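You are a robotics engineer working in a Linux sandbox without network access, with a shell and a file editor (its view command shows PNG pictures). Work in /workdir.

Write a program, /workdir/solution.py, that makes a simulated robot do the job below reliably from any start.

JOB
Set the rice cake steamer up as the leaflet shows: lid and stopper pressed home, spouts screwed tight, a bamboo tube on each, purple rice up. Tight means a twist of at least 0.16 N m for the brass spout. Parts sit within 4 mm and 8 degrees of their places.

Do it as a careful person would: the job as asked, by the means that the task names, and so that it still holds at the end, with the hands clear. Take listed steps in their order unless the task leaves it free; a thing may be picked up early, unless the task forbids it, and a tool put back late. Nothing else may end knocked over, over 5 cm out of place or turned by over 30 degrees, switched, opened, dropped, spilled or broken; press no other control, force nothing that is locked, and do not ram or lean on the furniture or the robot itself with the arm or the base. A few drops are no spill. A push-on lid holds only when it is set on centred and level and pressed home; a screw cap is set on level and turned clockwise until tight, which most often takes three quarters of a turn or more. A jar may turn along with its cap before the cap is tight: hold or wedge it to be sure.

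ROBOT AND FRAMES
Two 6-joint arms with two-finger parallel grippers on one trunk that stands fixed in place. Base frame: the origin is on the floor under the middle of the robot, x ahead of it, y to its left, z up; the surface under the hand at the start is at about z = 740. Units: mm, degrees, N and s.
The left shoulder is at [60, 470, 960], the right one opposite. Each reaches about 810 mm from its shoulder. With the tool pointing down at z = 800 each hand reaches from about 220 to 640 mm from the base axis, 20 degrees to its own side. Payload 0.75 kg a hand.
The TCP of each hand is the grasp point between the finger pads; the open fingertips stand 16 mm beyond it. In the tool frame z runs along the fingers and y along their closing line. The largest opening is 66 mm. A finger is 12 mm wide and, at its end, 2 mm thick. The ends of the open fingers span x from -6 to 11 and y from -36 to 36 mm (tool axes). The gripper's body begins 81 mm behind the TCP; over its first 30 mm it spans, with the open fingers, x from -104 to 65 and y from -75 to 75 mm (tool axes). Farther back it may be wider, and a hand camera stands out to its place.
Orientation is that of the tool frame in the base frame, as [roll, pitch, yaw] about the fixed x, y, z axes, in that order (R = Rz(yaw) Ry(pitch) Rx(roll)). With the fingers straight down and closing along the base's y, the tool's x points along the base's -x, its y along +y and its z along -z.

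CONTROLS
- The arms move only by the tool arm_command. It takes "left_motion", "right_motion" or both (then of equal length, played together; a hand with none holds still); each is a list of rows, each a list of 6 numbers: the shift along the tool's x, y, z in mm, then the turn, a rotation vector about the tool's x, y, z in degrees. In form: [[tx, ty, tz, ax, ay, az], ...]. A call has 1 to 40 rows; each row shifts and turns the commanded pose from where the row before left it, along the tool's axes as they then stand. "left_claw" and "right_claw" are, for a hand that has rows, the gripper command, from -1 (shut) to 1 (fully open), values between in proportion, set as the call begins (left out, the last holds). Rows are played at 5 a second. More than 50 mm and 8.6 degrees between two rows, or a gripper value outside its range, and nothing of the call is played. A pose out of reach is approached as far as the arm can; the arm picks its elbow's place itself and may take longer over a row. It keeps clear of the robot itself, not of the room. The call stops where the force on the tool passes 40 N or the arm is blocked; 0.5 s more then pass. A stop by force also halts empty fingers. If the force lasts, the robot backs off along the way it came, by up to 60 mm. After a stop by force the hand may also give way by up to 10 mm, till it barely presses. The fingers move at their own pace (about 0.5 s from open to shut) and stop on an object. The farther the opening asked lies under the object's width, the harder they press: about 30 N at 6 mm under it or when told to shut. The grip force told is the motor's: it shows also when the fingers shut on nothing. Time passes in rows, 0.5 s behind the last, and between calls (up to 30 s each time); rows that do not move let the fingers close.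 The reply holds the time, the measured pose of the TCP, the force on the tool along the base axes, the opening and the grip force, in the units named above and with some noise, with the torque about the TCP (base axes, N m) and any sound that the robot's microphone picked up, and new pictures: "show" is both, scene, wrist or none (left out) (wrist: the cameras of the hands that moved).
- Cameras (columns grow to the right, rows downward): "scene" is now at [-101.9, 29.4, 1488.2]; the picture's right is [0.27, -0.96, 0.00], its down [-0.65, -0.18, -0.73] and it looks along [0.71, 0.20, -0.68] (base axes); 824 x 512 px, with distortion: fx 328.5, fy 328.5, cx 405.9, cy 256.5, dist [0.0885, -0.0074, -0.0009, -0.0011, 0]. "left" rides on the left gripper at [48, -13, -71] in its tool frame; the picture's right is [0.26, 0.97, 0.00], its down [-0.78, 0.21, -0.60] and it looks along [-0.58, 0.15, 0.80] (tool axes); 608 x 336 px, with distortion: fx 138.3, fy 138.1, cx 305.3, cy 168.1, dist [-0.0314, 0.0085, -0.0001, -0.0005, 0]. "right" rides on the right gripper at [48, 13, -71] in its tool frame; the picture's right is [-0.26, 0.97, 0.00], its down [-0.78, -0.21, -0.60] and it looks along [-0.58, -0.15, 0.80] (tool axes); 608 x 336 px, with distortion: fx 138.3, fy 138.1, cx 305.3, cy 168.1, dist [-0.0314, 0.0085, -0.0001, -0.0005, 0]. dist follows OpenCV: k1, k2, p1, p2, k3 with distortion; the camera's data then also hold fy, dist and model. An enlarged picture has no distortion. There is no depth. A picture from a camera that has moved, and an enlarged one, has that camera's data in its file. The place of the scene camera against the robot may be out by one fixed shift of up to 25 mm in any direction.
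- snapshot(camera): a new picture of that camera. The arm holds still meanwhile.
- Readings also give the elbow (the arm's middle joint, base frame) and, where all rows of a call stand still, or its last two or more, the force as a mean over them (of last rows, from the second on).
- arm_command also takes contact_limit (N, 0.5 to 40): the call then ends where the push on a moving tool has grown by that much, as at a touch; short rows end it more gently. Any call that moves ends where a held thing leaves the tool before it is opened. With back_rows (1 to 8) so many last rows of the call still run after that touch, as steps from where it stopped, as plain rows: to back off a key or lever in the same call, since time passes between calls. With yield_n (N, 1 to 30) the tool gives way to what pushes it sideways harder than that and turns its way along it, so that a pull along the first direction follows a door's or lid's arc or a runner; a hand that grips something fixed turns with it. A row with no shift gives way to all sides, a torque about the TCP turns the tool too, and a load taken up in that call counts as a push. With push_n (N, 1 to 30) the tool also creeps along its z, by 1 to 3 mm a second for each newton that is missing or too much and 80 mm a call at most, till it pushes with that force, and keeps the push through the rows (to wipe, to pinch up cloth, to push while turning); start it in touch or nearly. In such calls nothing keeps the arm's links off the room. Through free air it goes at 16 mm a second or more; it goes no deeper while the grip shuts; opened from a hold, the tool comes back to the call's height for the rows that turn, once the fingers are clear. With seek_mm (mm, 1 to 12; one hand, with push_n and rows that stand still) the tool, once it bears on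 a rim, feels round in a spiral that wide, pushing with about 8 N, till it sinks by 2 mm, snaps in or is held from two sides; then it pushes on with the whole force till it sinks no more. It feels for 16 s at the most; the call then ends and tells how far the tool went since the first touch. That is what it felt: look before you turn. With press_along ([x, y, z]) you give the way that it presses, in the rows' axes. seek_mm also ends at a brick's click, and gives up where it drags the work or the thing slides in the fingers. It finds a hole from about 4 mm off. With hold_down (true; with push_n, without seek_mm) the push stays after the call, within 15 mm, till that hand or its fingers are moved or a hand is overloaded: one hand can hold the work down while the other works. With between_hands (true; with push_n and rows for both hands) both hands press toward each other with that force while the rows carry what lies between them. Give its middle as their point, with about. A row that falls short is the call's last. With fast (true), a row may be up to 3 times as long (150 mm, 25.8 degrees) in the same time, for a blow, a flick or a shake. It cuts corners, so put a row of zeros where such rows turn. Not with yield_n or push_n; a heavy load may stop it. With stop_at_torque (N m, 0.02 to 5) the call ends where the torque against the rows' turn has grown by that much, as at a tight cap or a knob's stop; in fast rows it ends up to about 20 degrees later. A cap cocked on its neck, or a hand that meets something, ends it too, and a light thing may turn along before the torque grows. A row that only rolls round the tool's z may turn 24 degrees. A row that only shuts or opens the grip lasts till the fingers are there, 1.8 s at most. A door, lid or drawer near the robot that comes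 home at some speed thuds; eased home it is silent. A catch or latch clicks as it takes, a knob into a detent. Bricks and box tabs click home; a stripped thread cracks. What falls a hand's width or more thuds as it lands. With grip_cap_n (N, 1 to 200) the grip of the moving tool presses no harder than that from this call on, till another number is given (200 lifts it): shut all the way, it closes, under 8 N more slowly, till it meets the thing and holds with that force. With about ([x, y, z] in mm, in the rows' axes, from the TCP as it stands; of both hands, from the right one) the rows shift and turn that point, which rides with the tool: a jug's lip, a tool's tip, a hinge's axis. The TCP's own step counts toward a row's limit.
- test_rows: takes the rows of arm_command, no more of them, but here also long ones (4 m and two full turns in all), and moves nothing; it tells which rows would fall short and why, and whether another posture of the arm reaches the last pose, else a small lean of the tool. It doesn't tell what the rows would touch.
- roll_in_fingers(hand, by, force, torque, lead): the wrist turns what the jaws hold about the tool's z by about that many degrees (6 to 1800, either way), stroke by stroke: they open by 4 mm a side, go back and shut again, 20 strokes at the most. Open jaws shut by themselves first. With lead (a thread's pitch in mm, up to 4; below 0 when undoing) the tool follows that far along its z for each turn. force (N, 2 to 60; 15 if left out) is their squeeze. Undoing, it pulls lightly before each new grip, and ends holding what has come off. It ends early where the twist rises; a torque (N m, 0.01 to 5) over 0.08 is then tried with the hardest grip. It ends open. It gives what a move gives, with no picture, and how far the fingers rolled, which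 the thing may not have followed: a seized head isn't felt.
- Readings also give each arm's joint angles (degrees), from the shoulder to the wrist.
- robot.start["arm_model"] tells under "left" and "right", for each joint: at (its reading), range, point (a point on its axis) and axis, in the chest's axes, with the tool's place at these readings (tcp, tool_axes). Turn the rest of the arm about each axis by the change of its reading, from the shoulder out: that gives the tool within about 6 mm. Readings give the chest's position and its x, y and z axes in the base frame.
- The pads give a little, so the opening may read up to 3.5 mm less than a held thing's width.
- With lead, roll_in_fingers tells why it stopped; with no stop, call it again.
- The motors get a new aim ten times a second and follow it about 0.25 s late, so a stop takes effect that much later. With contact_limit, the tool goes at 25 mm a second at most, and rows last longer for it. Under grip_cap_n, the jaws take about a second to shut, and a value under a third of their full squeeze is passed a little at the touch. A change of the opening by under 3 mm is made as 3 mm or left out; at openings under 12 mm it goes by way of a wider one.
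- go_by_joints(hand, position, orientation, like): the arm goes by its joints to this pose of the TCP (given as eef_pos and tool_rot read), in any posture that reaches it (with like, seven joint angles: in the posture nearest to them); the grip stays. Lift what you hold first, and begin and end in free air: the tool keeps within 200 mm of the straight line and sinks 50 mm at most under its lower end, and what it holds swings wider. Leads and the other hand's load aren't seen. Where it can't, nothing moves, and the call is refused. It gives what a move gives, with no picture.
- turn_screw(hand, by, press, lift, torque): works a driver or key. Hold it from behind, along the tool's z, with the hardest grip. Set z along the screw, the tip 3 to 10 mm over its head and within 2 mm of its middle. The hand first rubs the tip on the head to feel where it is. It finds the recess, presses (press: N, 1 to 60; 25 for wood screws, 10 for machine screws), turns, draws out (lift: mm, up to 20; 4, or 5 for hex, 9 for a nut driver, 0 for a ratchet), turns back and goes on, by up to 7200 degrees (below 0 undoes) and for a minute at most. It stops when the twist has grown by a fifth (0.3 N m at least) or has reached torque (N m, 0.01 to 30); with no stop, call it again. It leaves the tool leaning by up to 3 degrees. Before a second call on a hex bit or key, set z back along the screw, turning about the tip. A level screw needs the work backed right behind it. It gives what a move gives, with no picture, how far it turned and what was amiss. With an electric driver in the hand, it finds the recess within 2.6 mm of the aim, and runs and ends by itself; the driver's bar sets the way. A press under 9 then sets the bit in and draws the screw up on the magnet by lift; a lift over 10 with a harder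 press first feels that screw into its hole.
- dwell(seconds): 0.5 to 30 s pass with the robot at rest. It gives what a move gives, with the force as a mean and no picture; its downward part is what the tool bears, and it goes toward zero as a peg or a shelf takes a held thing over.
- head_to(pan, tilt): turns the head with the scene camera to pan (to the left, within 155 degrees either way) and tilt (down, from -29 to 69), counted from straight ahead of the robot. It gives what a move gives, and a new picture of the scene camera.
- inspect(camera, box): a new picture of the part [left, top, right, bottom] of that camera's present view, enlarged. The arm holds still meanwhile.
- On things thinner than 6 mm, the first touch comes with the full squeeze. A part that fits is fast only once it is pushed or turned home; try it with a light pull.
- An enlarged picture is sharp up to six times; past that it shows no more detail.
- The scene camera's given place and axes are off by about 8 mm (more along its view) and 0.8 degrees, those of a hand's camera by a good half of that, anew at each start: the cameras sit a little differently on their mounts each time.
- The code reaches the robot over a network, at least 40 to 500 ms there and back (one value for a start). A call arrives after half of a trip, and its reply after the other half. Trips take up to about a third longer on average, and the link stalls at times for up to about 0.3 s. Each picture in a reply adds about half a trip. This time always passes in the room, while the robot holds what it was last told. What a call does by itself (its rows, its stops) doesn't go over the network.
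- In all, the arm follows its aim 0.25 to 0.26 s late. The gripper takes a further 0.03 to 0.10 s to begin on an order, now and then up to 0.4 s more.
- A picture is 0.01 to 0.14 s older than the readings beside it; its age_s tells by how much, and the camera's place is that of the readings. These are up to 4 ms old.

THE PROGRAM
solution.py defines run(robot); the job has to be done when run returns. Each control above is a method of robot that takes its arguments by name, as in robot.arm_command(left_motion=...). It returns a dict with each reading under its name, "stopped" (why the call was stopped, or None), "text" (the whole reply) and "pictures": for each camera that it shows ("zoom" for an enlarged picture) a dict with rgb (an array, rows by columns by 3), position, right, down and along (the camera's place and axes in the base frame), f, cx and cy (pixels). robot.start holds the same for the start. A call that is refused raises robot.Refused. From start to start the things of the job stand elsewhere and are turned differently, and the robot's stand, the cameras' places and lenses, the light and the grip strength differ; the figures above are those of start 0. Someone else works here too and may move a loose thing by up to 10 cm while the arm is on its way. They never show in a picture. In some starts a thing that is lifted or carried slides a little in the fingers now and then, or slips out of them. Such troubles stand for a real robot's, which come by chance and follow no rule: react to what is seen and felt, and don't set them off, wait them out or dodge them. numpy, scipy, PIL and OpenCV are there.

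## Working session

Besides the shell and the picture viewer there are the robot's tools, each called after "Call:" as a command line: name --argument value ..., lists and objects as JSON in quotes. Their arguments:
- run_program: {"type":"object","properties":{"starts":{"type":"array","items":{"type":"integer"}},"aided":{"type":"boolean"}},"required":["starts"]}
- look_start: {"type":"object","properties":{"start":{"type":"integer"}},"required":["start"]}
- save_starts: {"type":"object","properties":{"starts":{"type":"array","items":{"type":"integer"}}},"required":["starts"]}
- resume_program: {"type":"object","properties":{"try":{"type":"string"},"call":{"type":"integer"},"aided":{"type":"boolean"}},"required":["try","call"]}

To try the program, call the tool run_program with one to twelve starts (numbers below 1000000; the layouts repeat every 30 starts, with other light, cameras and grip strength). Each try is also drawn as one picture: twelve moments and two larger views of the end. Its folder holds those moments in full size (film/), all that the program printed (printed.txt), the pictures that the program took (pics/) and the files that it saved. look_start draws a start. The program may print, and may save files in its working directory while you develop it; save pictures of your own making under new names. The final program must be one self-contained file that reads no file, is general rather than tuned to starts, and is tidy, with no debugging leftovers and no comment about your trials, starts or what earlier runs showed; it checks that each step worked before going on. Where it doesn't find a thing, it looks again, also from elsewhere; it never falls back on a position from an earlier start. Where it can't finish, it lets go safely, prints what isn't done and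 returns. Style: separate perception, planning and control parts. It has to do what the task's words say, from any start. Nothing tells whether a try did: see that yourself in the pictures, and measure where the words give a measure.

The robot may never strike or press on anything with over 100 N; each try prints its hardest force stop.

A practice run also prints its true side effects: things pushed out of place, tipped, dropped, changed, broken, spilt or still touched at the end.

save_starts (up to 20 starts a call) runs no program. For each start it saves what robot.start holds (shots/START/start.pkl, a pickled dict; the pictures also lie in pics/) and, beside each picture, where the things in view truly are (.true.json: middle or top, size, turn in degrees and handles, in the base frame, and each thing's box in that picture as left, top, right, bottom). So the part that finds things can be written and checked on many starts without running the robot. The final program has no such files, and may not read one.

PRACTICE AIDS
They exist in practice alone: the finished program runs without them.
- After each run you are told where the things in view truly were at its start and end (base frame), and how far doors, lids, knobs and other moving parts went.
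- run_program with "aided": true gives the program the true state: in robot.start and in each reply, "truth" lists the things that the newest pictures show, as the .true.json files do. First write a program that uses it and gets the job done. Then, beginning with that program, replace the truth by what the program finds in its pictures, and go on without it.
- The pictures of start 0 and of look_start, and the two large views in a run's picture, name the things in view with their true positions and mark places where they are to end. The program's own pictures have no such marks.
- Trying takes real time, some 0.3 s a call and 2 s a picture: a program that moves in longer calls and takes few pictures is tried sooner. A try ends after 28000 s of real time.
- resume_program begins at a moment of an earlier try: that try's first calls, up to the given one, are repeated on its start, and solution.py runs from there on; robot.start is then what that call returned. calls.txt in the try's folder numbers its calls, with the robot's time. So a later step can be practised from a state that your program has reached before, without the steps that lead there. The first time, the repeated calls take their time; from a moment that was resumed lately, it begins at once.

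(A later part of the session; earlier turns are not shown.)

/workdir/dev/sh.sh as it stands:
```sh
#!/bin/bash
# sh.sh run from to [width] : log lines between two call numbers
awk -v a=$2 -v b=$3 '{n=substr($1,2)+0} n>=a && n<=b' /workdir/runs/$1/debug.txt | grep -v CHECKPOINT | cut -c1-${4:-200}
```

```bash
cd /workdir; grep -E "PRINT|INJECT" runs/029_start75/debug.txt | cut -c1-200; dev/sh.sh 029_start75 740 860 220 | grep -v match | head -80
```

```text
[37 114s] INJECT {('spout', 2): 0.5914991302267408, ('tube', 3): 0.7187530894141122, ('lid', 1): 0.8895122139005246}
[40 124s] PRINT Setback: injected drop of the lid at [415.  -6. 889.]
[147 328s] PRINT Setback: injected drop of the spout at [401.  28. 954.]
[354 743s] PRINT Setback: the left arm was stopped: stopped in row 9 (left hand): the held thing left the tool; the commanded pose is now the measured one
[466 976s] PRINT Setback: the spout is not where it was
[752 1575s] PRINT Setback: injected drop of the tube at [ 384. -172.  929.]
[823 1724s] PRINT Setback: the tube does not go in
[862 1789s] PRINT Setback: the tube does not go in
[901 1848s] PRINT Setback: the tube does not go in
[944 1914s] PRINT Setback: the tube does not go in
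[990 1981s] PRINT Setback: the tube does not go in
[1030 2042s] PRINT Setback: the tube does not go in
[1045 2076s] PRINT Not done: tube, 2 of 3 fitted.
[740 1547s]  follow r [ 503.  -263.9  872.4] err [ 2.3 -0.2  1.4] [ 0.  -0.4 -0.1] F [2.2 0.1 0.2] T [-0.01  0.03  0.  ] gap 52.4 0.0
[741 1547s]    vs tube true [498.0, -221.0, 819.0] y101 t0 err [-4.8 -0.6  0.9] lean 0.1 y0
[742 1551s]  follow r [ 496.5 -244.8  856. ] err [-0.5 -1.2 -0.7] [0.2 0.  0.1] F [-1.5 -0.8 -0.3] T [ 0.   -0.09 -0.08] gap 52.4 0.0
[743 1551s]    vs tube true [498.0, -221.0, 819.0] y101 t0 err [-4.8 -0.7  0.9] lean 0.1 y0
[744 1555s]  follow r [ 496.1 -223.8  842.5] err [ 2.7 -0.4  0. ] [ 0.1 -0.2 -0. ] F [ 2.9  0.  -0.7] T [0.01 0.05 0.07] gap 52.4 0.0
[745 1556s]  follow r [ 492.8 -222.8  840.2] err [-0.6  0.6 -2.2] [-0.1  0.1  0. ] F [-0.5  0.9 -0.4] T [-0.07 -0.05 -0.06] gap 52.4 0.2
[746 1558s]  follow r [ 493.8 -223.7  841.4] err [ 0.4 -0.3 -1. ] [-0.   0.2 -0.2] F [-0.7  0.2 -0.9] T [ 0.04 -0.03  0.02] gap 52.4 0.2
[746 1558s] SQUEEZE tube [ 4.  -0.3 -0.2]
[747 1559s] TOOK gap 35.2
[748 1562s]  follow r [ 494.7 -223.6  881.7] err [0.8 0.3 0.1] [ 0.1 -0.1  0.2] F [ 1.6 -0.7 -2. ] T [0.04 0.04 0.05] gap 35.2 33.0
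[749 1562s] HOLD True gap 35.2 [ 3.9 -0.  -0.2] axis [ 0.82 -0.01 -0.57]
[749 1562s]    vs tube true [500.0, -220.0, 859.0] y102 t0 err [-5.6 -1.5  1. ] lean 0.4 y0
[750 1571s]  follow r [ 384.  -176.4  949.9] err [-0.6  1.8  0.5] [ 0.9 -0.6 -0.4] F [-0.8 -2.5 -1.4] T [ 0.09 -0.04  0.04] gap 35.2 33.0
[751 1573s]    reply: heard: thud, thud
[752 1575s] PRINT Setback: injected drop of the tube at [ 384. -172.  929.]
[756 1585s]  follow r [ 290.4 -452.6 1060.8] err [ 0.4 -2.6  0.8] [ 0.1 -0.3 -0.4] F [ 1.1 -0.2 -1. ] T [0.02 0.05 0.04] gap 52.7 0.1
[760 1601s]  follow l [ 553.3  205.4 1001.1] err [0.2 0.6 0.7] [ 0.2 -0.3 -0.1] F [ 2.6 -1.2  1.7] T [ 0.05  0.01 -0.03] gap 6.9 0.1
[762 1613s]  follow l [553.4 205.8 923.7] err [ 0.4  1.2 -1.7] [ 0.1  0.2 -0.1] F [ 1.4 -0.8 -0.5] T [ 0.01  0.07 -0.05] gap 6.9 0.1
[764 1618s]  follow l [432.6 201.6 967.7] err [ 1.   0.5 -2.2] [0.  0.2 0. ] F [ 3.2 -0.8  0.1] T [ 0.02  0.07 -0.01] gap 6.9 0.1
[766 1625s]  follow l [ 290.   449.3 1060.1] err [-0.6 -0.5 -0.5] [-0.1  0.1 -0.1] F [-1.3 -0.4 -1.1] T [0.01 0.09 0.03] gap 6.9 0.0
[767 1628s]  follow r [ 296.5 -410.8  967.3] err [ 1.  -1.5 -2.7] [-0.   0.5 -0.4] F [ 0.3  0.3 -1.4] T [-0.04 -0.02  0.01] gap 52.7 0.1
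[768 1628s] STOCK blu[429,272,745]l0 gre[448,-303,750]l1 boi[362,36,792]l1 lid[362,36,857]l0F lea[654,-71,873]l1 tub[403,-267,764]l83 tub[417,38,938]l0F tub[332,82,938]l0F spo[332,82,870]l0F spo[336,-14,870]l0F spo[417,3
[768 1628s] STEP real 2091 blu[429,272,745]l0 gre[448,-303,750]l1 boi[362,36,792]l1 lid[362,36,857]l0F lea[654,-71,873]l1 tub[403,-267,764]l83 tub[417,38,938]l0F tub[332,82,938]l0F spo[332,82,870]l0F spo[336,-14,870]l0F 
[768 1628s] TAKE right tube [ 402.94 -266.78  764.2 ] cost 3.0 pitch 55 roll 1 h 100 aux False
[769 1640s]  follow r [ 391.2 -284.9  882.2] err [1.1 2.6 2.6] [ 0.6 -0.9 -0.1] F [-0.5 -0.6 -0.5] T [ 0.08 -0.07  0.  ] gap 52.7 0.1
[770 1640s]    vs tube true [408.0, -256.0, 766.0] y171 t94 err [-4.6 -9.8 -1.3] lean 83.8 y101
[771 1644s]  follow r [ 398.9 -217.4  815. ] err [0.2 2.2 2.2] [ 0.3 -0.6 -0.1] F [-0.3  0.1  1. ] T [-0.01 -0.01 -0.02] gap 52.7 0.1
[772 1645s]  follow r [ 397.1 -219.2  813.6] err [-1.3  0.6  1. ] [ 0.  -0.3 -0.2] F [-1.5 -0.5 -0.8] T [-0.06 -0.03 -0.01] gap 52.7 0.1
[773 1645s]    vs tube true [408.0, -256.0, 766.0] y171 t94 err [-5.1 -9.9 -0.8] lean 84.6 y101
[774 1649s]  follow r [ 398.6 -230.7  789.1] err [-0.8  0.8 -1.7] [-0.  -0.1  0.1] F [ 1.2  0.2 -1.4] T [-0.01  0.04  0.01] gap 52.7 0.1
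[775 1649s]    vs tube true [408.0, -256.0, 766.0] y171 t94 err [-4.8 -9.9 -1.1] lean 84.8 y102
[776 1652s]  follow r [ 400.4 -243.6  768. ] err [-0.6  0.1 -0.7] [ 0.  -0.2  0.1] F [-1.4 -1.1 -0.9] T [ 0.08 -0.06  0.07] gap 52.7 0.1
[776 1652s] SQUEEZE tube [ 2.5  0.6 -0.5]
[777 1654s] TOOK gap 35.2
[778 1656s]  follow r [ 401.8 -241.8  808. ] err [ 1.3  1.6 -0.4] [ 0.2 -0.2  0.1] F [ 0.4  1.1 -0.2] T [0.05 0.   0.  ] gap 35.2 33.2
[779 1656s] HOLD True gap 35.2 [2.1 0.1 0.2] axis [ 0.83  0.   -0.56]
[779 1656s]    vs tube true [409.0, -255.0, 805.0] y170 t94 err [-4.8 -9.8 -0.3] lean 85.3 y102
[780 1661s]  follow r [351.3 -84.3 947.7] err [-0.2 -2.5  1.2] [-0.  -0.3  0.4] F [-1.  -1.5 -2.8] T [ 0.   -0.08 -0.05] gap 35.2 32.8
[781 1661s]    vs lid true [367.0, 36.0, 857.0] y153 t0 err [-5.8  0.4  0.3] lean 0.2 y33
[782 1667s]  follow r [ 335.2  -15.9 1011. ] err [-1.3 -1.9  1. ] [-0.2 -0.5  0.8] F [-1.2 -0.3 -1.8] T [-0.03 -0.07 -0.07] gap 35.2 32.7
[782 1667s] BROUGHT [-0.5 -2.1 51.1] lean 0.6 q [41. 34. 64. 55. 87. 81.]
[783 1667s] HOLD True gap 35.2 [2.3 0.2 0.1] axis [ 0.83  0.   -0.56]
[783 1667s]    vs tube true [341.0, -15.0, 997.0] y148 t179 err [-6.5  0.2 -9.2] lean 0.6 y134
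[784 1667s]    vs lid true [367.0, 36.0, 857.0] y153 t0 err [-5.8  0.4  0.3] lean 0.2 y33
[785 1672s]  follow r [334.7 -14.9 991.3] err [-1.6 -0.9 -1.3] [-0.2  0.1  0.4] F [ 0.8  0.5 -1.3] T [0.03 0.09 0.  ] gap 35.2 32.9
[790 1679s] ALIGNED [-0.2  0.3 33.4] lean 0.5
[793 1682s] DIP err [ 0.3 -1.5 -1.7] F [-2.6 -2.4 -2.3]
[793 1682s] LOWERED to 23.0 [ 0.3 -1.5 21.3] F [-2.6 -2.4 -2.3]
[795 1684s] DIP err [-0.4  0.7 21.2] F [-2.3 -1.1 -1.6]
[796 1687s]  follow r [ 335.9  -15.4 1005.7] err [-2.  -1.8 -2.4] [-0.3  0.   0.5] F [ 2.   1.7 -1.5] T [0.01 0.03 0.07] gap 35.2 32.9
[798 1687s] HOLD True gap 35.2 [10.8  0.2 -5.8] axis [ 0.83  0.   -0.56]
[798 1687s]    vs tube true [342.0, -14.0, 991.0] y147 t178 err [-7.  -0.6  1.9] lean 1.4 y133
[799 1687s]    vs lid true [367.0, 36.0, 857.0] y153 t0 err [-5.9  0.4  0.3] lean 0.2 y33
[800 1693s]  follow r [334.8 -15.8 980.7] err [-1.8 -1.8 -2.5] [-0.2  0.3  0.3] F [-0.3 -1.3 -2.3] T [ 0.    0.01 -0.02] gap 35.2 33.0
[807 1701s] ALIGNED [ 0.7  0.8 33.5] lean 0.6
[810 1704s] DIP err [-0.8  2.5  7.2] F [1.6 1.  2.2]
[810 1704s] LOWERED to 23.0 [-0.8  2.5 30.2] F [1.6 1.  2.2]
[811 1706s]  follow r [335.4 -13.3 995.7] err [-1.6 -1.1 -3. ] [-0.2  0.1  0.5] F [-0.2 -1.1 -0.6] T [ 0.04 -0.08 -0.07] gap 35.2 33.6
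[812 1706s] HOLD True gap 35.2 [11.1  0.2 -5.5] axis [ 0.84  0.   -0.54]
[812 1706s]    vs tube true [341.0, -12.0, 981.0] y147 t179 err [-6.4 -0.3  2. ] lean 0.6 y133
[813 1706s]    vs lid true [367.0, 36.0, 857.0] y153 t0 err [-5.9  0.5  0.3] lean 0.2 y33
[814 1712s]  follow r [334.5 -15.4 980.7] err [-2.2 -1.4 -2.2] [-0.2  0.1  0.5] F [ 0.8  0.5 -0.3] T [-0.02  0.04  0.04] gap 35.2 33.1
[819 1719s] ALIGNED [-0.1 -0.1 32.4] lean 0.3
[822 1722s] DIP err [0.6 1.9 7.4] F [-0.6 -0.1  1.1]
[822 1722s] LOWERED to 23.0 [ 0.6  1.9 30.4] F [-0.6 -0.1  1.1]
[823 1724s]  follow r [335.6 -13.9 996.9] err [-2.1 -1.4 -1.8] [-0.3  0.1  0.6] F [-1.8 -1.7 -2. ] T [ 0.02 -0.03 -0.07] gap 35.2 33.3
[823 1724s] PRINT Setback: the tube does not go in
[826 1728s]  follow r [ 333.8  -15.9 1035.7] err [-1.2 -1.5 -1.5] [-0.3 -0.   0.7] F [-2.5 -2.7 -2.7] T [ 0.01 -0.06 -0.08] gap 35.2 32.5
[828 1740s]  follow r [ 287.9 -390.1 1059.4] err [-2.1  0.1 -0.4] [ 1.  -0.5 -0.4] F [-0.2  0.2 -1. ] T [-0.04  0.   -0.04] gap 35.2 32.6
[831 1740s] STOCK blu[428,273,745]l0 gre[447,-302,750]l1 boi[361,37,792]l1 lid[361,37,857]l0F lea[653,-70,873]l1 tub[289,-391,1047]l1 tub[416,39,938]l0F tub[330,83,938]l0F spo[331,83,870]l0F spo[336,-13,870]l0F spo[416,3
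[831 1740s] STEP real 2260 blu[428,273,745]l0 gre[447,-302,750]l1 boi[361,37,792]l1 lid[361,37,857]l0F lea[653,-70,873]l1 tub[289,-391,1047]l1 tub[416,39,938]l0F tub[330,83,938]l0F spo[331,83,870]l0F spo[336,-13,870]l0F 
[832 1748s]  follow r [ 347.9 -109.8 1023.5] err [-2.2 -1.  -1. ] [ 0.5 -0.3 -0.3] F [-0.8 -0.5 -0.8] T [-0.04 -0.05 -0.01] gap 35.2 33.1
[833 1748s]    vs lid true [367.0, 36.0, 857.0] y153 t0 err [-5.8  0.5  0.3] lean 0.2 y33
[834 1753s]  follow r [ 333.8  -12.7 1000.2] err [-0.8  0.   1.5] [ 0.7 -0.1 -0.5] F [-0.4  0.8 -0.5] T [ 0.   -0.02  0.04] gap 35.2 32.8
[834 1753s] BROUGHT [-0.6  1.1 51.5] lean 0.9 q [ 76.  25.  84. -62.  67. -81.]
[835 1753s] HOLD True gap 35.2 [11.1  0.2 -5.3] axis [ 0.85 -0.   -0.52]
[835 1753s]    vs tube true [341.0, -12.0, 986.0] y17 t178 err [-6.  -0.7  1.4] lean 1.2 y2
[835 1753s]    vs lid true [367.0, 36.0, 857.0] y153 t0 err [-5.8  0.5  0.3] lean 0.2 y33
[836 1755s]  follow r [334.4 -13.6 979.1] err [-0.2 -0.9 -3.9] [ 0.3  0.1 -0.9] F [ 0.8  1.8 -0.5] T [-0.02 -0.02 -0.06] gap 35.2 33.3
[840 1760s] ALIGNED [-0.3 -0.1 31.6] lean 0.5
```

```bash
cd /workdir; cat src/20_models.py
```

```text
# ===================================================================== robot model

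SIDES = {"left": 1.0, "right": -1.0}
UPPER_ARM, FOREARM, HAND = np.array([60.0, 0.0, 300.0]), 300.0, 199.8
JOINT_AXES = (2, 1, 1, 2, 1, 2)
# Working ranges. The elbow and the wrist stay bent, away from their singular postures.
JOINT_RANGE = np.array([[-120, 120], [-70, 68], [26, 155], [-170, 170], [14, 122], [-173, 173]], float)
FULL_GAP = 66.0


def opposite(side):
    return "left" if side == "right" else "right"


def shoulder(side):
    return np.array([60.0, 470.0 * SIDES[side], 960.0])


def joint_frames(side, q):
    """The frames of the six joints, and last that of the tool."""
    q = np.asarray(q, float)
    links = [shift(*shoulder(side)), shift(), shift(*UPPER_ARM), shift(z=FOREARM), shift(), shift()]
    frames, T = [], np.eye(4)
    for j, link in enumerate(links):
        T = T @ link @ turn(JOINT_AXES[j], q[..., j])
        frames.append(T)
    return frames + [T @ shift(z=HAND)]


def tool_pose(side, q):
    return joint_frames(side, q)[-1]


def solve_joints(side, T):
    """Joint angles for a tool pose; out of reach, the elbow comes out straight."""
    wrist = T[..., :3, 3] - HAND * T[..., :3, 2] - shoulder(side)
    upper, knee = norm(UPPER_ARM), np.arctan2(UPPER_ARM[0], UPPER_ARM[2])
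    bend = np.arccos(np.clip((norm(wrist) ** 2 - upper ** 2 - FOREARM ** 2) / (2 * upper * FOREARM), -1, 1))
    q0 = bearing(wrist)
    q1 = np.degrees(np.arctan2(norm(wrist[..., :2]), wrist[..., 2]) - knee
                    - np.arctan2(FOREARM * np.sin(bend), upper + FOREARM * np.cos(bend)))
    q2 = np.degrees(bend + knee)
    M = ry(-q1 - q2) @ rz(-q0) @ T
    return np.stack([q0, q1, q2, bearing(M[..., :3, 2]), lean(M), bearing(M[..., 2, :3] * [-1, 1, 1])], -1)


def joint_room(q):
    """Degrees left to the nearest end of a joint's working range."""
    return np.minimum(q - JOINT_RANGE[:, 0], JOINT_RANGE[:, 1] - q).min(-1)


def joint_torques(frames, point, force):
    """What each joint has to give (N m) for a force (N) at a point."""
    return np.array([np.cross(point - T[:3, 3], force) @ T[:3, axis] / 1000
                     for T, axis in zip(frames, JOINT_AXES)])


def gravity_torques(side, q):
    frames = joint_frames(side, q)
    links = [(1, 0.7 * UPPER_ARM, 0.8), (2, [0, 0, 165], 0.75), (5, [-10, 0, 75], 0.8)]
    return sum(joint_torques(frames, apply(frames[j], [centre])[0], -9.81 * mass * UP) * (np.arange(6) <= j)
               for j, centre, mass in links)


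def finger_corners(gap, sign):
    """Corners of one finger in the tool frame."""
    sections = [(16, -2.5, 9, 2.5), (-45, -23, 26, 28), (-81, -20, 30, 30)]
    return np.array([[x, sign * (gap / 2 + y), z]
                     for z, x0, x1, thick in sections for x in (x0, x1) for y in (0, thick)])


def finger_edges(gap):
    """The fingers' edges that stand out in the hand's own camera."""
    edges = []
    for sign in (1, -1):
        y = gap / 2
        back, front, outer = [-1.6, y + 0.12, 16], [8.3, y + 0.12, 16], [8.3, y + 2.02, 16]
        edges += [np.array(edge) * [1, sign, 1] for edge in
                  ([back, [-23.4, y + 6.3, -45]], [back, front], [outer, [16.63, y + 19.58, -24.6]])]
    return np.array(edges)


def palm_balls(side):
    """Balls (x, y, z, radius) in the tool frame that cover the gripper's body and cameras."""
    rail = [[x, y, -95, 18] for x in (-16, 16) for y in (-60, -36, -12, 12, 36, 60)]
    motor = [[0, 0, z, 38] for z in (-130, -165, -200)]
    spare_camera = [[-80, 0, -103, 29], [-78, 0, -125, 27], [-50, 0, -128, 16]]
    camera = [[55, -14 * SIDES[side], -78, 14], [40, -11 * SIDES[side], -92, 9]]
    return np.array(rail + motor + spare_camera + camera, float)


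def finger_balls(gap):
    rows = [(14, (-3, 2.5, 8), 2), (7, (-2.5, 3, 9), 3.2), (-2, (-3.5, 10), 4.6), (-13, (-5.5, 11), 6.8),
            (-27, (-8, 12), 10), (-45, (-11, 13), 14), (-66, (-4, 16), 15)]
    return np.array([[x, sign * (gap / 2 + r), z, r] for z, xs, r in rows for x in xs for sign in (1, -1)])


def limb_balls(frames):
    """Centres of balls along the upper arm and the forearm, and their radii."""
    upper = apply(frames[1], [[0, 0, z] for z in (0, 75, 150, 225, 290)])
    lower = apply(frames[2], [[0, 0, z] for z in (0, 50, 100, 150, 200, 250)])
    return np.concatenate([upper, lower], -2), np.array([55, 40, 40, 40, 45, 50, 40, 32, 32, 42, 46.0])


# ==================================================================== thing models

TABLE = 740.0


class Lathe:
    """A solid of revolution: its profile (radius, height) and the circles that show as edges."""

    def __init__(self, profile, rings=(), at=(0, 0)):
        self.at, self.rings = np.array([*at, 0.0]), rings
        profile = np.array(profile, float)
        self.bands = [(*a, *b) for a, b in zip(profile[:-1], profile[1:]) if b[1] > a[1]]

    def outline(self, eye, step):
        """Points on the edges seen from the eye, and the edges' directions there."""
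        eye, pieces = eye - self.at, [np.zeros((0, 6))]
        for r, z in self.rings:
            a = np.linspace(0, 2 * np.pi, int(np.clip(2 * np.pi * r / step, 12, 160)), endpoint=False)
            pieces.append(np.c_[r * np.cos(a), r * np.sin(a), z + 0 * a, -np.sin(a), np.cos(a), 0 * a])
        for r0, z0, r1, z1 in self.bands:
            count = int(min(np.hypot(r1 - r0, z1 - z0) / step, 40))
            cosine = (r0 + (r1 - r0) * (eye[2] - z0) / (z1 - z0)) / (norm(eye[:2]) + 1e-9)
            if count == 0 or abs(cosine) > 0.98:
                continue
            for a in bearing(eye) + np.degrees(np.arccos(cosine)) * np.array([1, -1]):
                pieces.append(line_points(*apply(rz(a), [[r0, 0, z0], [r1, 0, z1]]), count))
        return np.vstack(pieces) + [*self.at, 0, 0, 0]

    def hides(self, points, eye, grow):
        p, d = points - self.at, eye - points
        d[:, 2] += 1e-6 * (np.abs(d[:, 2]) < 1e-7)
        hidden = np.zeros(len(p), bool)
        for r0, z0, r1, z1 in self.bands:
            ta, tb = (z0 - p[:, 2]) / d[:, 2], (z1 - p[:, 2]) / d[:, 2]
            first, last = np.maximum(np.minimum(ta, tb), 0.7 / norm(d)), np.minimum(np.maximum(ta, tb), 1)
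            slope = (r1 - r0) / (z1 - z0)
            r, dr = r0 + grow + slope * (p[:, 2] - z0), slope * d[:, 2]
            a = (d[:, :2] ** 2).sum(1) - dr ** 2
            b = (p[:, :2] * d[:, :2]).sum(1) - r * dr
            c = (p[:, :2] ** 2).sum(1) - r ** 2
            nearest = np.clip(-b / np.where(np.abs(a) < 1e-9, 1e-9, a), first, last)
            hidden |= (first < last) & (np.min([t * (a * t + 2 * b) + c for t in (first, last, nearest)], 0) < 0)
        return hidden

    def distance(self, points):
        radius, z = norm(points[..., :2] - self.at[:2]), points[..., 2]
        return np.min([box_distance(radius - max(r0, r1), np.maximum(z0 - z, z - z1))
                       for r0, z0, r1, z1 in self.bands], 0)

    def balls(self):
        out = []
        for r0, z0, r1, z1 in self.bands:
            r = max(r0, r1)
            size = min(r, max((z1 - z0) / 2, 3), 20)
            around = apply(rz(np.linspace(0, 360, int(2 + 6 * (r - size) / max(size, 7)))[1:]), [[r - size, 0, 0]])
            heights = np.linspace(min(z0 + size, z1), max(z1 - size, z0), 1 + int((z1 - z0) / size / 1.2))
            out += [[*(p[0] + self.at + z * UP), size] for p in around for z in heights]
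        return out


class Rod:
    """A round bar between two points; with no radius, a bare edge."""

    def __init__(self, a, b, radius=0.0):
        self.a, self.b, self.radius = np.array(a, float), np.array(b, float), radius

    def outline(self, eye, step):
        count = int(np.clip(norm(self.b - self.a) / step, 3, 30))
        aside = self.radius * unit(np.cross(self.b - self.a, eye - self.a))
        return np.vstack([line_points(self.a + s * aside, self.b + s * aside, count)
                          for s in ((1, -1) if self.radius else (0,))])

    def hides(self, points, eye, grow):
        return np.zeros(len(points), bool)

    def distance(self, points):
        d = self.b - self.a
        along = np.clip((points - self.a) @ d / (d @ d), 0, 1)
        return norm(points - self.a - along[..., None] * d) - self.radius

    def balls(self):
        return [[*p, self.radius] for p in np.linspace(self.a, self.b, 4)]


class Block:
    """A box along the axes of its thing."""

    def __init__(self, low, high):
        self.low, self.high = np.array(low, float), np.array(high, float)

    def outline(self, eye, step):
        return np.zeros((0, 6))

    def hides(self, points, eye, grow):
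        return np.zeros(len(points), bool)

    def distance(self, points):
        return box_distance(*np.moveaxis(np.maximum(self.low - points, points - self.high), -1, 0))


class TrayWall(Block):
    """One wall of a tray; its edge against the table is the top or, seen from outside, the foot."""

    def __init__(self, outward, reach, half_length):
        self.frame, self.reach, self.half_length = rz(outward), reach, half_length
        corners = apply(self.frame, [[reach - 6, -half_length, 0], [reach, half_length, 14]])
        super().__init__(corners.min(0), corners.max(0))

    def outline(self, eye, step):
        z = 2 if eye @ self.frame[:3, 0] > self.reach + 20 else 14
        ends = apply(self.frame, [[self.reach, s * (self.half_length - 20), z] for s in (1, -1)])
        return line_points(*ends, int(np.clip(self.half_length / step, 6, 40)))


class Board:
    """A board that leans back along x on a stand; the middle of its lower edge is the origin."""

    def __init__(self, width, length, tilt, depth):
        self.frame, self.half_width, self.length, self.depth = ry(tilt), width / 2, length, depth

    def outline(self, eye, step):
        w, h = self.half_width, self.length
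        ends = apply(self.frame, [[0, -w, 0], [0, w, 0], [0, w, h], [0, -w, h], [0, -w, 0]])
        return np.vstack([line_points(a, b, 25) for a, b in zip(ends, ends[1:])])

    def hides(self, points, eye, grow):
        return apply(inv(self.frame), points)[:, 0] > 5 + np.maximum(np.abs(points[:, 1]) - self.half_width, 0) * 9

    def distance(self, points):
        local = apply(inv(self.frame), points)
        return box_distance(np.maximum(-local[..., 0], points[..., 0] - self.depth),
                            np.abs(local[..., 1]) - self.half_width, local[..., 2] - self.length)


def line_points(a, b, count):
    t = (np.arange(count)[:, None] + 0.5) / count
    return np.c_[a + t * (b - a), np.tile(unit(b - a), (count, 1))]


def box_distance(*overshoots):
    over = np.array(overshoots)
    return np.sqrt((np.maximum(over, 0) ** 2).sum(0)) + np.minimum(over.max(0), 0)


class Kind:
    """A kind of thing. Its origin is the middle of its foot when it stands upright.

    paints names its colours, and probes are points that show one of them from any side;
    turns are the headings that look different; lying is the lean of its axis and the
    height of its middle when it lies on its side; pitch is the step of a search; and
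    good_fit is the share of its outline that must meet edges for it to count as seen."""

    def __init__(self, name, height, radius, pieces, paints=(), probes=(), turns=(0,), lying=None,
                 pitch=3.0, good_fit=0.42):
        self.name, self.height, self.radius, self.pieces = name, height, radius, pieces
        self.paints, self.probes, self.turns, self.lying = paints, probes, turns, lying
        self.pitch, self.good_fit, self.size = pitch, good_fit, np.hypot(height / 2, radius)

    def resting(self, headings, tilt, level):
        """Poses with the middle at a level over the origin."""
        return shift(z=level) @ rz(headings) @ ry(tilt) @ shift(z=-self.height / 2)

    def rests(self):
        """The ways in which it may rest on a level floor."""
        if self.lying is None:
            return rz(self.turns)
        return np.vstack([rz(self.turns), self.resting([0], 180, self.height / 2),
                          self.resting(np.arange(0, 360, 15), *self.lying)])

    def distance(self, points):
        return np.min([piece.distance(points) for piece in self.pieces], 0)

    def balls(self):
        return np.array([ball for piece in self.pieces for ball in piece.balls()])


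def boiler_handles():
    path = [(76, 25.5, 86), (105, 18.5, 86), (105, -18.5, 86), (76, -25.5, 86)]
    return [Rod(*apply(rz(a), path[i:i + 2]), 4.0) for a in (0, 180) for i in range(3)]


def tray_pieces():
    walls = [TrayWall(90 * i, *sizes) for i, sizes in enumerate([(120, 135), (135, 120)] * 2)]
    return walls + [Block((-120, -135, 0), (120, 135, TRAY_FLOOR))]


def on_axis(*heights):
    return np.outer(heights, UP)


TRAY_FLOOR = 4.0
TRAY_PROBES = np.array(combinations([-105, -50, 50, 105], [-120, -60, 60, 120], [TRAY_FLOOR])).T
LID_TOP, LID_SEAT, STUD_TOP = 12.0, 96.0, 22.4
STUDS = [55.2 * rz(90 + a)[:2, 0] for a in (0, 120, 240)]
PEGS = [(x, 60) for x in (-70, 0, 70)]
NUT_TOP, CORK_PLUG = 12.0, 12.0

BOILER = Kind("boiler", 105, 78, [
    Lathe([(75, 0), (78.3, 3), (78.3, 105.5)], [(78.3, 105.5), (75.8, 105.5), (76.4, 0), (79.2, 30), (79.2, 63.5)]),
    *boiler_handles()], turns=np.arange(0, 180, 30), pitch=6)
LID = Kind("lid", 40, 81, [
    Lathe([(73, 0), (73, 9.5), (81, 9.5), (81, 12), (13.7, 12), (13.7, 40)],
          [(81, 12), (81, 9.5), (13.7, 12), (13.7, 40), (9, 39.5)]),
    *[Lathe([(6.6, 12), (6.6, 20.5), (5, 22.4)], [(3.8, 22.4), (6.6, 12)], at) for at in STUDS]],
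    turns=np.arange(0, 120, 4), pitch=6)
CORK = Kind("stopper", 29, 14, [
    Lathe([(8, 0), (9.2, 12), (13.6, 12), (14, 14), (14, 25), (11, 29)], [(11, 29), (14, 25), (13.6, 12), (8, 0)])],
    ["cork"], on_axis(10, 14, 18, 22, 26), lying=(90, 14))
SPOUT = Kind("spout", 40, 15, [
    Lathe([(15, 0), (15, 12), (10.6, 12), (10.6, 31.5), (7.6, 40)],
          [(15, 0), (15, 12), (10.6, 12), (7.6, 40), (5.6, 40)])],
    ["brass", "gleam"], on_axis(2, 8, 14, 20, 26, 32), lying=(102, 13), good_fit=0.53)
TUBE = Kind("tube", 150, 18.3, [
    Lathe([(16.5, 0), (16.5, 42), (18.3, 43), (18.3, 116.5), (16.5, 117.5), (16.5, 150)],
          [(16.5, 0), (18.3, 42), (16.5, 117.5), (16.5, 150), (12, 150)])],
    ["sleeve", "bamboo", "rice"], on_axis(*range(3, 150, 16)), lying=(90, 18.3), pitch=4)
BLUE_TRAY = Kind("blue tray", 14, 180, tray_pieces(), ["blue"], TRAY_PROBES, np.arange(-180, 0, 5), pitch=8)
GREEN_TRAY = Kind("green tray", 22, 180, tray_pieces() + [Lathe([(10.5, 4), (10.5, 22)], at=at) for at in PEGS],
                  ["green"], TRAY_PROBES, np.arange(-180, 0, 5), pitch=8)
LEAFLET = Kind("leaflet", 260, 290, [Board(420, 300, 30, 195)], turns=np.arange(-21, 22, 3), pitch=9)
FLAT, SMALL = (BLUE_TRAY, GREEN_TRAY), (TUBE, SPOUT, CORK)

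# Colours as the logarithms of red over green and green over blue, and their spreads.
PAINTS = {"cork": (0.62, 0.26, 0.13, 0.11), "sleeve": (0.78, 0.0, 0.2, 0.12), "bamboo": (0.14, 0.52, 0.1, 0.16),
          "rice": (0.39, -0.53, 0.2, 0.2), "brass": (0.18, 1.6, 0.17, 0.45), "gleam": (0.25, 1.0, 0.15, 0.2),
          "blue": (-0.28, -0.4, 0.13, 0.15), "green": (-0.39, 0.3, 0.14, 0.15)}
```

```bash
cd /workdir; cat src/36_world.py src/38_survey.py
```

```text
class World:
    """What the robot believes about itself and the table, and the looking that keeps it true."""
    CLEAR_FIT = 0.7     # an outline that fits this well needs no check of its colour

    def __init__(self, robot):
        self.robot, self.belief, self.known, self.sounds = robot, Belief(), [], []
        self.hands = {side: Hand(self.belief, side, robot.start) for side in SIDES}
        self.head, self.pictures, self.reply = None, dict(robot.start["pictures"]), robot.start

    def note(self, reply):
        self.reply = reply
        self.sounds += [reply["heard"]] if reply.get("heard") else []
        for side, hand in self.hands.items():
            hand.note(read_pose(reply, side), reply[side + "_finger_gap"])
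        return reply

    def heard(self, word):
        return any(word in sound for sound in self.sounds)

    @property
    def things(self):
        return [thing for thing in self.known if not any(link.lost for link in thing.chain)]

    def all(self, *kinds):
        return [thing for thing in self.things if thing.kind in kinds]

    def one(self, kind):
        if not self.all(kind):
            raise Setback(f"the {kind.name} is not to be seen")
        return self.all(kind)[0]

    def group(self, thing):
        """A thing and all that rides on it."""
        return [other for other in self.things if thing in other.chain]

    def add(self, kind, T, sigma):
        """A thing that is newly found, or found again."""
        thing = next((thing for thing in self.known if thing.lost and thing.kind is kind), None)
        if thing is None:
            thing = Thing(self.belief, kind, T, np.zeros(6))
            self.known.append(thing)
        thing.put(T, sigma)
        thing.lost = thing.fitted = False
        return thing

    def floor(self, spots):
        """The points of the table, a tray or the lid that lie at some places."""
        points = np.c_[spots, np.full(len(spots), TABLE)]
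        for tray in self.all(BLUE_TRAY, GREEN_TRAY):
            inside = np.all(np.abs(apply(inv(tray.pose), points)[:, :2]) < [117, 132], 1)
            points[inside, 2] = TABLE + TRAY_FLOOR
        for lid in self.all(LID):
            if lean(lid.pose) < 5:
                points[norm(spots - lid.middle[:2]) < LID.radius, 2] = lid.pose[2, 3] + LID_TOP
        return points

    def aim_head(self):
        reply = self.note(self.robot.head_to(pan=0, tilt=50))
        self.pictures["scene"] = reply["pictures"]["scene"]
        self.head = Frame(self.belief, camera_pose(self.pictures["scene"]), [13, 13, 16, 0.7, 0.7, 0.7])

    def camera(self, name):
        return self.head if name == "scene" else self.hands[name].camera

    def view(self, name, points=None, margin=0.0):
        """A new picture of a camera: whole, or enlarged around some points."""
        box = None if points is None else self.box(name, points, margin)
        if box is None:
            return View(self.robot.snapshot(camera=name)["pictures"][name], self.camera(name))
        return View(self.robot.inspect(camera=name, box=box)["pictures"]["zoom"], self.camera(name))

    def expected_view(self, name):
        """A camera's present view without a new picture; good for geometry only."""
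        return View(self.pictures[name], self.camera(name))

    def box(self, name, points, margin):
        whole = self.expected_view(name)
        pixels = whole.project(points)
        pad = margin * whole.focus[0] / norm(points - whole.eye).min()
        low, high = np.maximum(pixels.min(0) - pad, 0), np.minimum(pixels.max(0) + pad, whole.size)
        share = max(*((high - low) / whole.size), 1 / 6 if name == "scene" else 1 / 4)
        if share > 0.75 or np.any(high <= low):
            return None
        corner = np.clip((low + high - share * whole.size) / 2, 0, (1 - share) * whole.size)
        return [float(v) for v in np.round([*corner, *(corner + share * whole.size - 0.1)], 1)]

    def look(self, name, things, margin=15.0, also=(), least=0.0):
        """Enlarges some things in a camera and fits them; gives those that were found."""
        view = self.view(name, np.vstack([corners(thing.kind, thing.pose) for thing in things]), margin)
        return self.register(view, [*things, *also], least)

    def blockers(self, thing=None):
        others = [other for other in self.things if other is not thing and other.kind not in FLAT]
        return others + [hand for hand in self.hands.values() if thing is not hand.fingers]

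    def shown(self, view, thing):
        """The share of a thing's outline that a view should show."""
        outline = Outline(view, thing.kind, thing.pose, self.blockers(thing))
        return outline.share if len(outline) >= 12 else 0.0

    def relation(self, view, things):
        """How the belief's errors move some things in a view, and the noise of fitting them there."""
        G = np.vstack([adjoint(inv(t.pose)) @ (t.jacobian() - view.frame.jacobian()) for t in things])
        return G, block_diag(*[outline_noise(view, t.kind, t.pose) for t in things])

    def register(self, view, things, least=0.0):
        """Fits things to a view and corrects the belief with those that fit well."""
        things = [thing for thing in dict.fromkeys(things) if self.shown(view, thing) > 0.1]
        if not things:
            return []
        G, noise = self.relation(view, things)
        match = Match(view, [t.kind for t in things], [t.pose for t in things], G @ self.belief.cov @ G.T + noise,
                      [self.blockers(t) for t in things])
        good = [score > max(least, t.kind.good_fit)
                and (score > self.CLEAR_FIT or colour_fits(view, t.kind, match.pose(i), self.blockers(t)))
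                for i, (t, score) in enumerate(zip(things, match.scores))]
        use = np.repeat(good, 6)
        self.belief.update(G, noise, match.information * np.outer(use, use), match.pull * use)
        return [thing for thing, ok in zip(things, good) if ok]

    def expect(self, thing, height, axis, value, sigma, frame=None):
        """Takes in a coordinate, in some frame, of the point at a height on a thing's axis."""
        axes, J = (np.eye(4), 0.0) if frame is None else (frame.pose, frame.jacobian())
        point, direction = apply(thing.pose, [height * UP])[0], axes[:3, axis]
        G = np.r_[direction, np.radians(np.cross(point, direction))] @ (thing.jacobian() - J)
        error = value - (point - axes[:3, 3]) @ direction
        self.belief.update(G[None], 0.0, np.eye(1) / sigma ** 2, np.array([error]) / sigma ** 2)

    def seat(self, thing, place):
        """Takes in that a thing is fitted at a place, however it is turned there."""
        thing.attach(place.base)
        thing.doubt(np.r_[np.abs(place.offset(thing)) / 2, 0, 0, 0], shift(*thing.pose[:3, 3]))
        thing.fitted, self.sounds = True, []
        T = shift(*place.poses[0, :3, 3]) @ rz(bearing(thing.T[:3, 0]))
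        G = adjoint(inv(thing.pose)) @ (thing.jacobian() - place.base.jacobian())
        information = np.diag([8.0, 8.0, 4.0, 8.0, 8.0, 0.0])
        self.belief.update(G, 0.0, information, information @ to_step(inv(thing.T) @ T))


def corners(kind, T):
    r = kind.radius * 0.9
    return apply(T, np.array(combinations([-r, r], [-r, r], [0, kind.height])).T)


def colour_fits(view, kind, T, blockers):
    """Whether a thing at that pose shows its proper colours, as far as it shows at all."""
    if not kind.paints:
        return True
    points = apply(T, kind.probes)
    points = points[view.shows(view.project(points))]
    for blocker in blockers:
        points = points[~blocker.hides(points, view.eye)]
    return len(points) < 2 or view.at(view.paint(kind.paints), points).mean() > 0.25


def outline_noise(view, kind, T):
    """How far a fitted outline may mislead, from blur and from the model's simplicity."""
    middle = apply(inv(view.frame.pose) @ T, on_axis(kind.height / 2))[0]
    axes = view.frame.pose @ shift(*middle) @ rz(bearing(middle)) @ ry(np.degrees(np.arccos(unit(middle)[2])))
    across = 0.12 + 0.25 * norm(middle) / view.focus[0]
    along, about = 0.2 + 2 * across * norm(middle) / kind.size / 2, np.degrees(2 * across / kind.size)
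    A = adjoint(inv(T) @ axes)
    return A @ np.diag(np.square([across, across, along, about, about, about])) @ A.T


def floor_grid(pitch, low=(150, -620), high=(800, 620)):
    return np.array(combinations(*[np.arange(a, b, pitch) for a, b in zip(low, high)])).T


def propose(view, kind, spots, rests, known=(), count=6):
    """Likely poses of a kind of thing in a view, the best first. Each of the ways of resting is tried
    at each of the spots, by colour and then by those edges that the known things do not explain."""
    spots = spots[view.at(np.ones(view.size[::-1]), spots + kind.height / 3 * UP) > 0]
    if len(spots) == 0:
        return []
    per_mm = view.focus[0] / np.median(norm(spots - view.eye))
    colours = colour_scores(view, kind, spots, rests, per_mm) if kind.paints else np.ones((len(rests), len(spots)))
    maps, found = view.edge_maps(max(0.5 * kind.pitch * per_mm, 1.0)) * uncovered(view, known), []
    cells = np.floor(spots[:, :2] / (40 + kind.radius)) @ [1000, 1]
    for rest, colour in zip(rests, colours):
        for cell in np.unique(cells[colour > 0.3]):
            chosen = np.flatnonzero((cells == cell) & (colour > 0.3))
            chosen = chosen[colour[chosen] > 0.7 * colour[chosen].max()]
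            anchor = shift(*spots[chosen].mean(0)) @ rest
            outline = Outline(view, kind, anchor, spacing=max(4, kind.size * per_mm / 8))
            if len(outline) >= 12:
                points = apply(rest, outline.points) + spots[chosen, None]
                support = view.edge_support(maps, view.project(points), outline.at(anchor)[1])
                scores = support * outline.share ** 0.5 * (0.5 + colour[chosen])
                found.append((scores.max(), shift(*spots[chosen[scores.argmax()]]) @ rest))
    poses, marks = [], on_axis(0, kind.height) + [0.3 * kind.radius * (len(kind.turns) > 1), 0, 0]
    for _, T in sorted(found, key=lambda entry: -entry[0]):
        if len(poses) < count and all(norm(apply(T, marks) - apply(other, marks)).max() > 12 for other in poses):
            poses.append(T)
    return poses


def uncovered(view, things):
    """A mask of the picture without some things' silhouettes."""
    mask = np.ones(view.size[::-1], np.uint8)
    for thing in things:
        points = apply(thing.pose, Outline(view, thing.kind, thing.pose).points)
        if len(points) > 2:
            cv2.fillConvexPoly(mask, cv2.convexHull(view.project(points).astype(np.int32)), 0)
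    return cv2.erode(mask, np.ones((7, 7)))


def colour_scores(view, kind, spots, rests, per_mm):
    """For each rest and spot, the share of the thing that would have its proper colour."""
    paint, reach = view.paint(kind.paints), 1 + int(min(2 * kind.size, 120) * per_mm)
    nearby = cv2.dilate(cv2.blur(view.paint(kind.paints[:1]), (5, 5)), np.ones((reach, reach)))
    scores, likely = np.zeros((len(rests), len(spots))), {}
    for rest, score in zip(rests, scores):
        level = round(apply(rest, on_axis(kind.height / 2))[0, 2])
        if level not in likely:
            likely[level] = view.at(nearby, spots + level * UP) > 0.4
        score[likely[level]] = view.at(paint, apply(rest, kind.probes) + spots[likely[level], None]).mean(1)
    return scores


def evidence(match):
    """How much speaks for a fit: its edges and, on a tube, the rice at the upper end."""
    view, mouth, rice = match.view, apply(match.pose(0), on_axis(TUBE.height - 1)), 0.0
    if match.kinds[0] is TUBE:
        rice = view.at(view.paint(["rice"]), mouth)[0] if view.shows(view.project(mouth))[0] else 0.5
    return (match.scores[0] - 0.3) * match.outlines[0].share + 0.15 * rice


def grounded(match):
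    """A fitted pose, moved along the line of sight to the height at which it was proposed."""
    proposed, fitted = apply(np.array([match.poses[0], match.pose(0)]), on_axis(match.kinds[0].height / 2))[:, 0]
    sight = fitted - match.view.eye
    return shift(*sight * (proposed[2] - fitted[2]) / sight[2]) @ match.pose(0)


def rest_doubt(kind, T, sideways):
    """Doubt, along and about the base axes, of a thing that rests on a floor."""
    if kind is LID:
        return [sideways, sideways, 2, 2, 2, 3]
    if kind.lying is None:
        return [sideways, sideways, 0.5, 0.3, 0.3, 3]
    return [sideways, sideways, 1, 1.5, 1.5, 3] if abs(T[2, 2]) > 0.99 else [sideways, sideways, 2, 4, 4, 7]


class Surveyor:
    """Finds the things that are not known yet, or are no longer where they were."""
    CENSUS = {BLUE_TRAY: 1, GREEN_TRAY: 1, BOILER: 1, LID: 1, LEAFLET: 1, TUBE: 3, SPOUT: 3, CORK: 1}
    SURE_FIT, SURE_EVIDENCE = 0.55, 0.42

    def __init__(self, world):
        self.world = world

    def missing(self, kind):
        return self.CENSUS[kind] - sum(thing.kind is kind and not thing.lost for thing in self.world.known)

    def survey(self):
        """Checks what is known against the scene camera, and searches its view for the rest."""
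        tiles = [self.world.view("scene", np.array(combinations([260, 960], [y - 220, y + 220], [TABLE])).T)
                 for y in (330, 0, -330)]
        for thing in self.world.things:
            if thing.parent is None:
                self.verify(max(tiles, key=lambda view: self.world.shown(view, thing)), thing)
        large = [kind for kind in (BLUE_TRAY, GREEN_TRAY, BOILER, LID, LEAFLET) if self.missing(kind)]
        whole = self.world.view("scene") if large else None
        for kind in large:
            self.find_large(whole, kind)
        self.find_small(tiles)

    def verify(self, view, thing):
        """Gives up a thing, or what stands loose on it, if it should show and does not."""
        thing.doubt([3, 3, 0, 0, 0, 2], shift(*thing.middle))
        group = self.world.group(thing)
        expected = [other for other in group if self.world.shown(view, other) > 0.4]
        found = self.world.register(view, group)
        if thing in expected and thing not in found:
            thing.lost = True
            return
        for other in expected:
            other.lost = other not in found and (other.kind is TUBE or not other.fitted)

    def find_large(self, whole, kind):
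        """Finds a large thing roughly in the whole picture, then exactly in an enlarged one."""
        grid = floor_grid(kind.pitch)
        spots, rests = np.c_[grid, np.full(len(grid), TABLE)], kind.rests()
        if kind is LID:
            over = [spots[norm(grid - boiler.middle[:2]) < 60] + 102 * UP for boiler in self.world.all(BOILER)]
            spots = np.vstack([self.world.floor(grid), *over])
        if kind is LEAFLET:
            spots = spots[spots[:, 0] > max([400] + [boiler.middle[0] for boiler in self.world.all(BOILER)])]
        rough = propose(whole, kind, spots, rests[:1] if kind in (BOILER, LID) else rests)
        for T in [T for T in rough if self.vacant(kind, T)][:3]:
            view = self.world.view("scene", corners(kind, T), 30)
            grid = floor_grid(kind.pitch / 2, T[:2, 3] - 12, T[:2, 3] + 13)
            former = [thing.pose for thing in self.world.known if thing.kind is kind]
            for thing in self.find([view], kind, np.c_[grid, np.full(len(grid), T[2, 3])], rests):
                if kind is BOILER:
                    self.turn_to_handles(view, thing, bearing(former[0][:3, 0]) if former else 0.0)
                return

    def turn_to_handles(self, view, boiler, former):
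        """The boiler's heading is the one that puts its handles on the darkest pixels."""
        bars = np.vstack([np.linspace(rod.a, rod.b, 8) for rod in boiler_handles()])
        headings = former + np.arange(-90.0, 90.0)
        points = apply(shift(*boiler.pose[:3, 3]) @ rz(headings), bars)
        tones = view.at(view.tones.mean(2), points)
        shown = ~boiler.hides(points.reshape(-1, 3), view.eye).reshape(tones.shape) & (tones > 0)
        darkness = ((np.median(tones) - tones) * shown).sum(1)
        boiler.put(shift(*boiler.pose[:3, 3]) @ rz(headings[darkness.argmax()]), rest_doubt(BOILER, boiler.pose, 20))
        self.world.register(view, self.world.group(boiler))

    def find_small(self, views, reach=2000.0):
        """Searches the floor, so far from the camera, for the tubes, spouts and stopper that are missing."""
        for kind in SMALL:
            spots = self.world.floor(floor_grid(kind.pitch))
            for perch in self.perches(kind):
                spots = np.vstack([spots[norm(spots - perch) > 25], perch])
            for rests in ([] if kind is SPOUT else [kind.rests()[:2]]) + [kind.rests()]:
                if self.missing(kind):
                    self.find(views, kind, spots[norm(spots - views[0].eye) < reach], rests)

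    def perches(self, kind):
        """Where on the shut lid a kind of thing may sit."""
        points = {CORK: [[0, 0, LID.height - CORK_PLUG + 2]], SPOUT: np.c_[STUDS, [LID_TOP + 4] * 3],
                  TUBE: np.c_[STUDS, [LID_TOP + NUT_TOP] * 3]}[kind]
        return [point for lid in self.world.all(LID) if lid.fitted for point in apply(lid.pose, points)]

    def hiding_places(self):
        """Points worth a look from elsewhere: where things were lost, behind tall things, and all over the table."""
        spots = [thing.middle[:2] for thing in self.world.known if thing.lost]
        spots += [thing.middle[:2] + unit(thing.middle - self.world.head.pose[:3, 3])[:2] * (thing.kind.radius + 90)
                  for thing in self.world.all(TUBE) + self.world.all(BOILER) if not thing.fitted]
        return self.world.floor(np.vstack([*spots, floor_grid(220, (380, -440), (700, 450))]))

    def find(self, views, kind, spots, rests):
        """Adds the things of a kind that fit surely; those that fit clearly go first, as they may hide others."""
        found = []
        for least in (World.CLEAR_FIT, self.SURE_FIT) if kind.lying else (kind.good_fit,):
            known, missing = self.world.all(*SMALL), self.missing(kind)
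            guesses = [thing.pose for thing in self.world.known if thing.kind is kind and thing.lost and thing.guessed]
            trials = [self.trial(view, kind, T) for view in views if missing
                      for T in guesses + propose(view, kind, spots, rests, known, 4 + 3 * missing)
                      if self.vacant(kind, T)]
            for match in sorted(trials, key=evidence, reverse=True):
                if self.missing(kind) and match.scores[0] > least and evidence(match) > 0.08 \
                        and self.vacant(kind, grounded(match)) \
                        and colour_fits(match.view, kind, match.pose(0), self.world.blockers()):
                    found.append(self.adopt(match))
        return found

    def adopt(self, match):
        """Adds a fitted thing to the belief. A small one that the head shows only in part or poorly is a guess."""
        kind, T = match.kinds[0], match.poses[0]
        thing = self.world.add(kind, T, rest_doubt(kind, T, 50))
        self.world.belief.update(*self.world.relation(match.view, [thing]), match.information, match.pull)
        thing.guessed = kind in SMALL and match.view.frame is self.world.head and evidence(match) < self.SURE_EVIDENCE
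        return thing

    def trial(self, view, kind, T):
        middle = apply(T, on_axis(kind.height / 2))[0]
        A = adjoint(inv(T) @ shift(*middle))
        farther = A[:, :3] @ (middle - view.eye) * 0.02
        spread = A @ np.diag(np.square(rest_doubt(kind, T, 0.7 * kind.pitch))) @ A.T + np.outer(farther, farther)
        return Match(view, [kind], [T], spread + outline_noise(view, kind, T), [self.world.blockers()])

    def vacant(self, kind, T):
        """Whether a thing could be at a pose without passing through the known ones."""
        core = apply(T, on_axis(*np.linspace(0.45, 0.9, 5) * kind.height))
        solids = [thing for thing in self.world.things if thing.kind not in FLAT]
        return kind in FLAT or all(thing.distance(core).min() > 6 for thing in solids)
```

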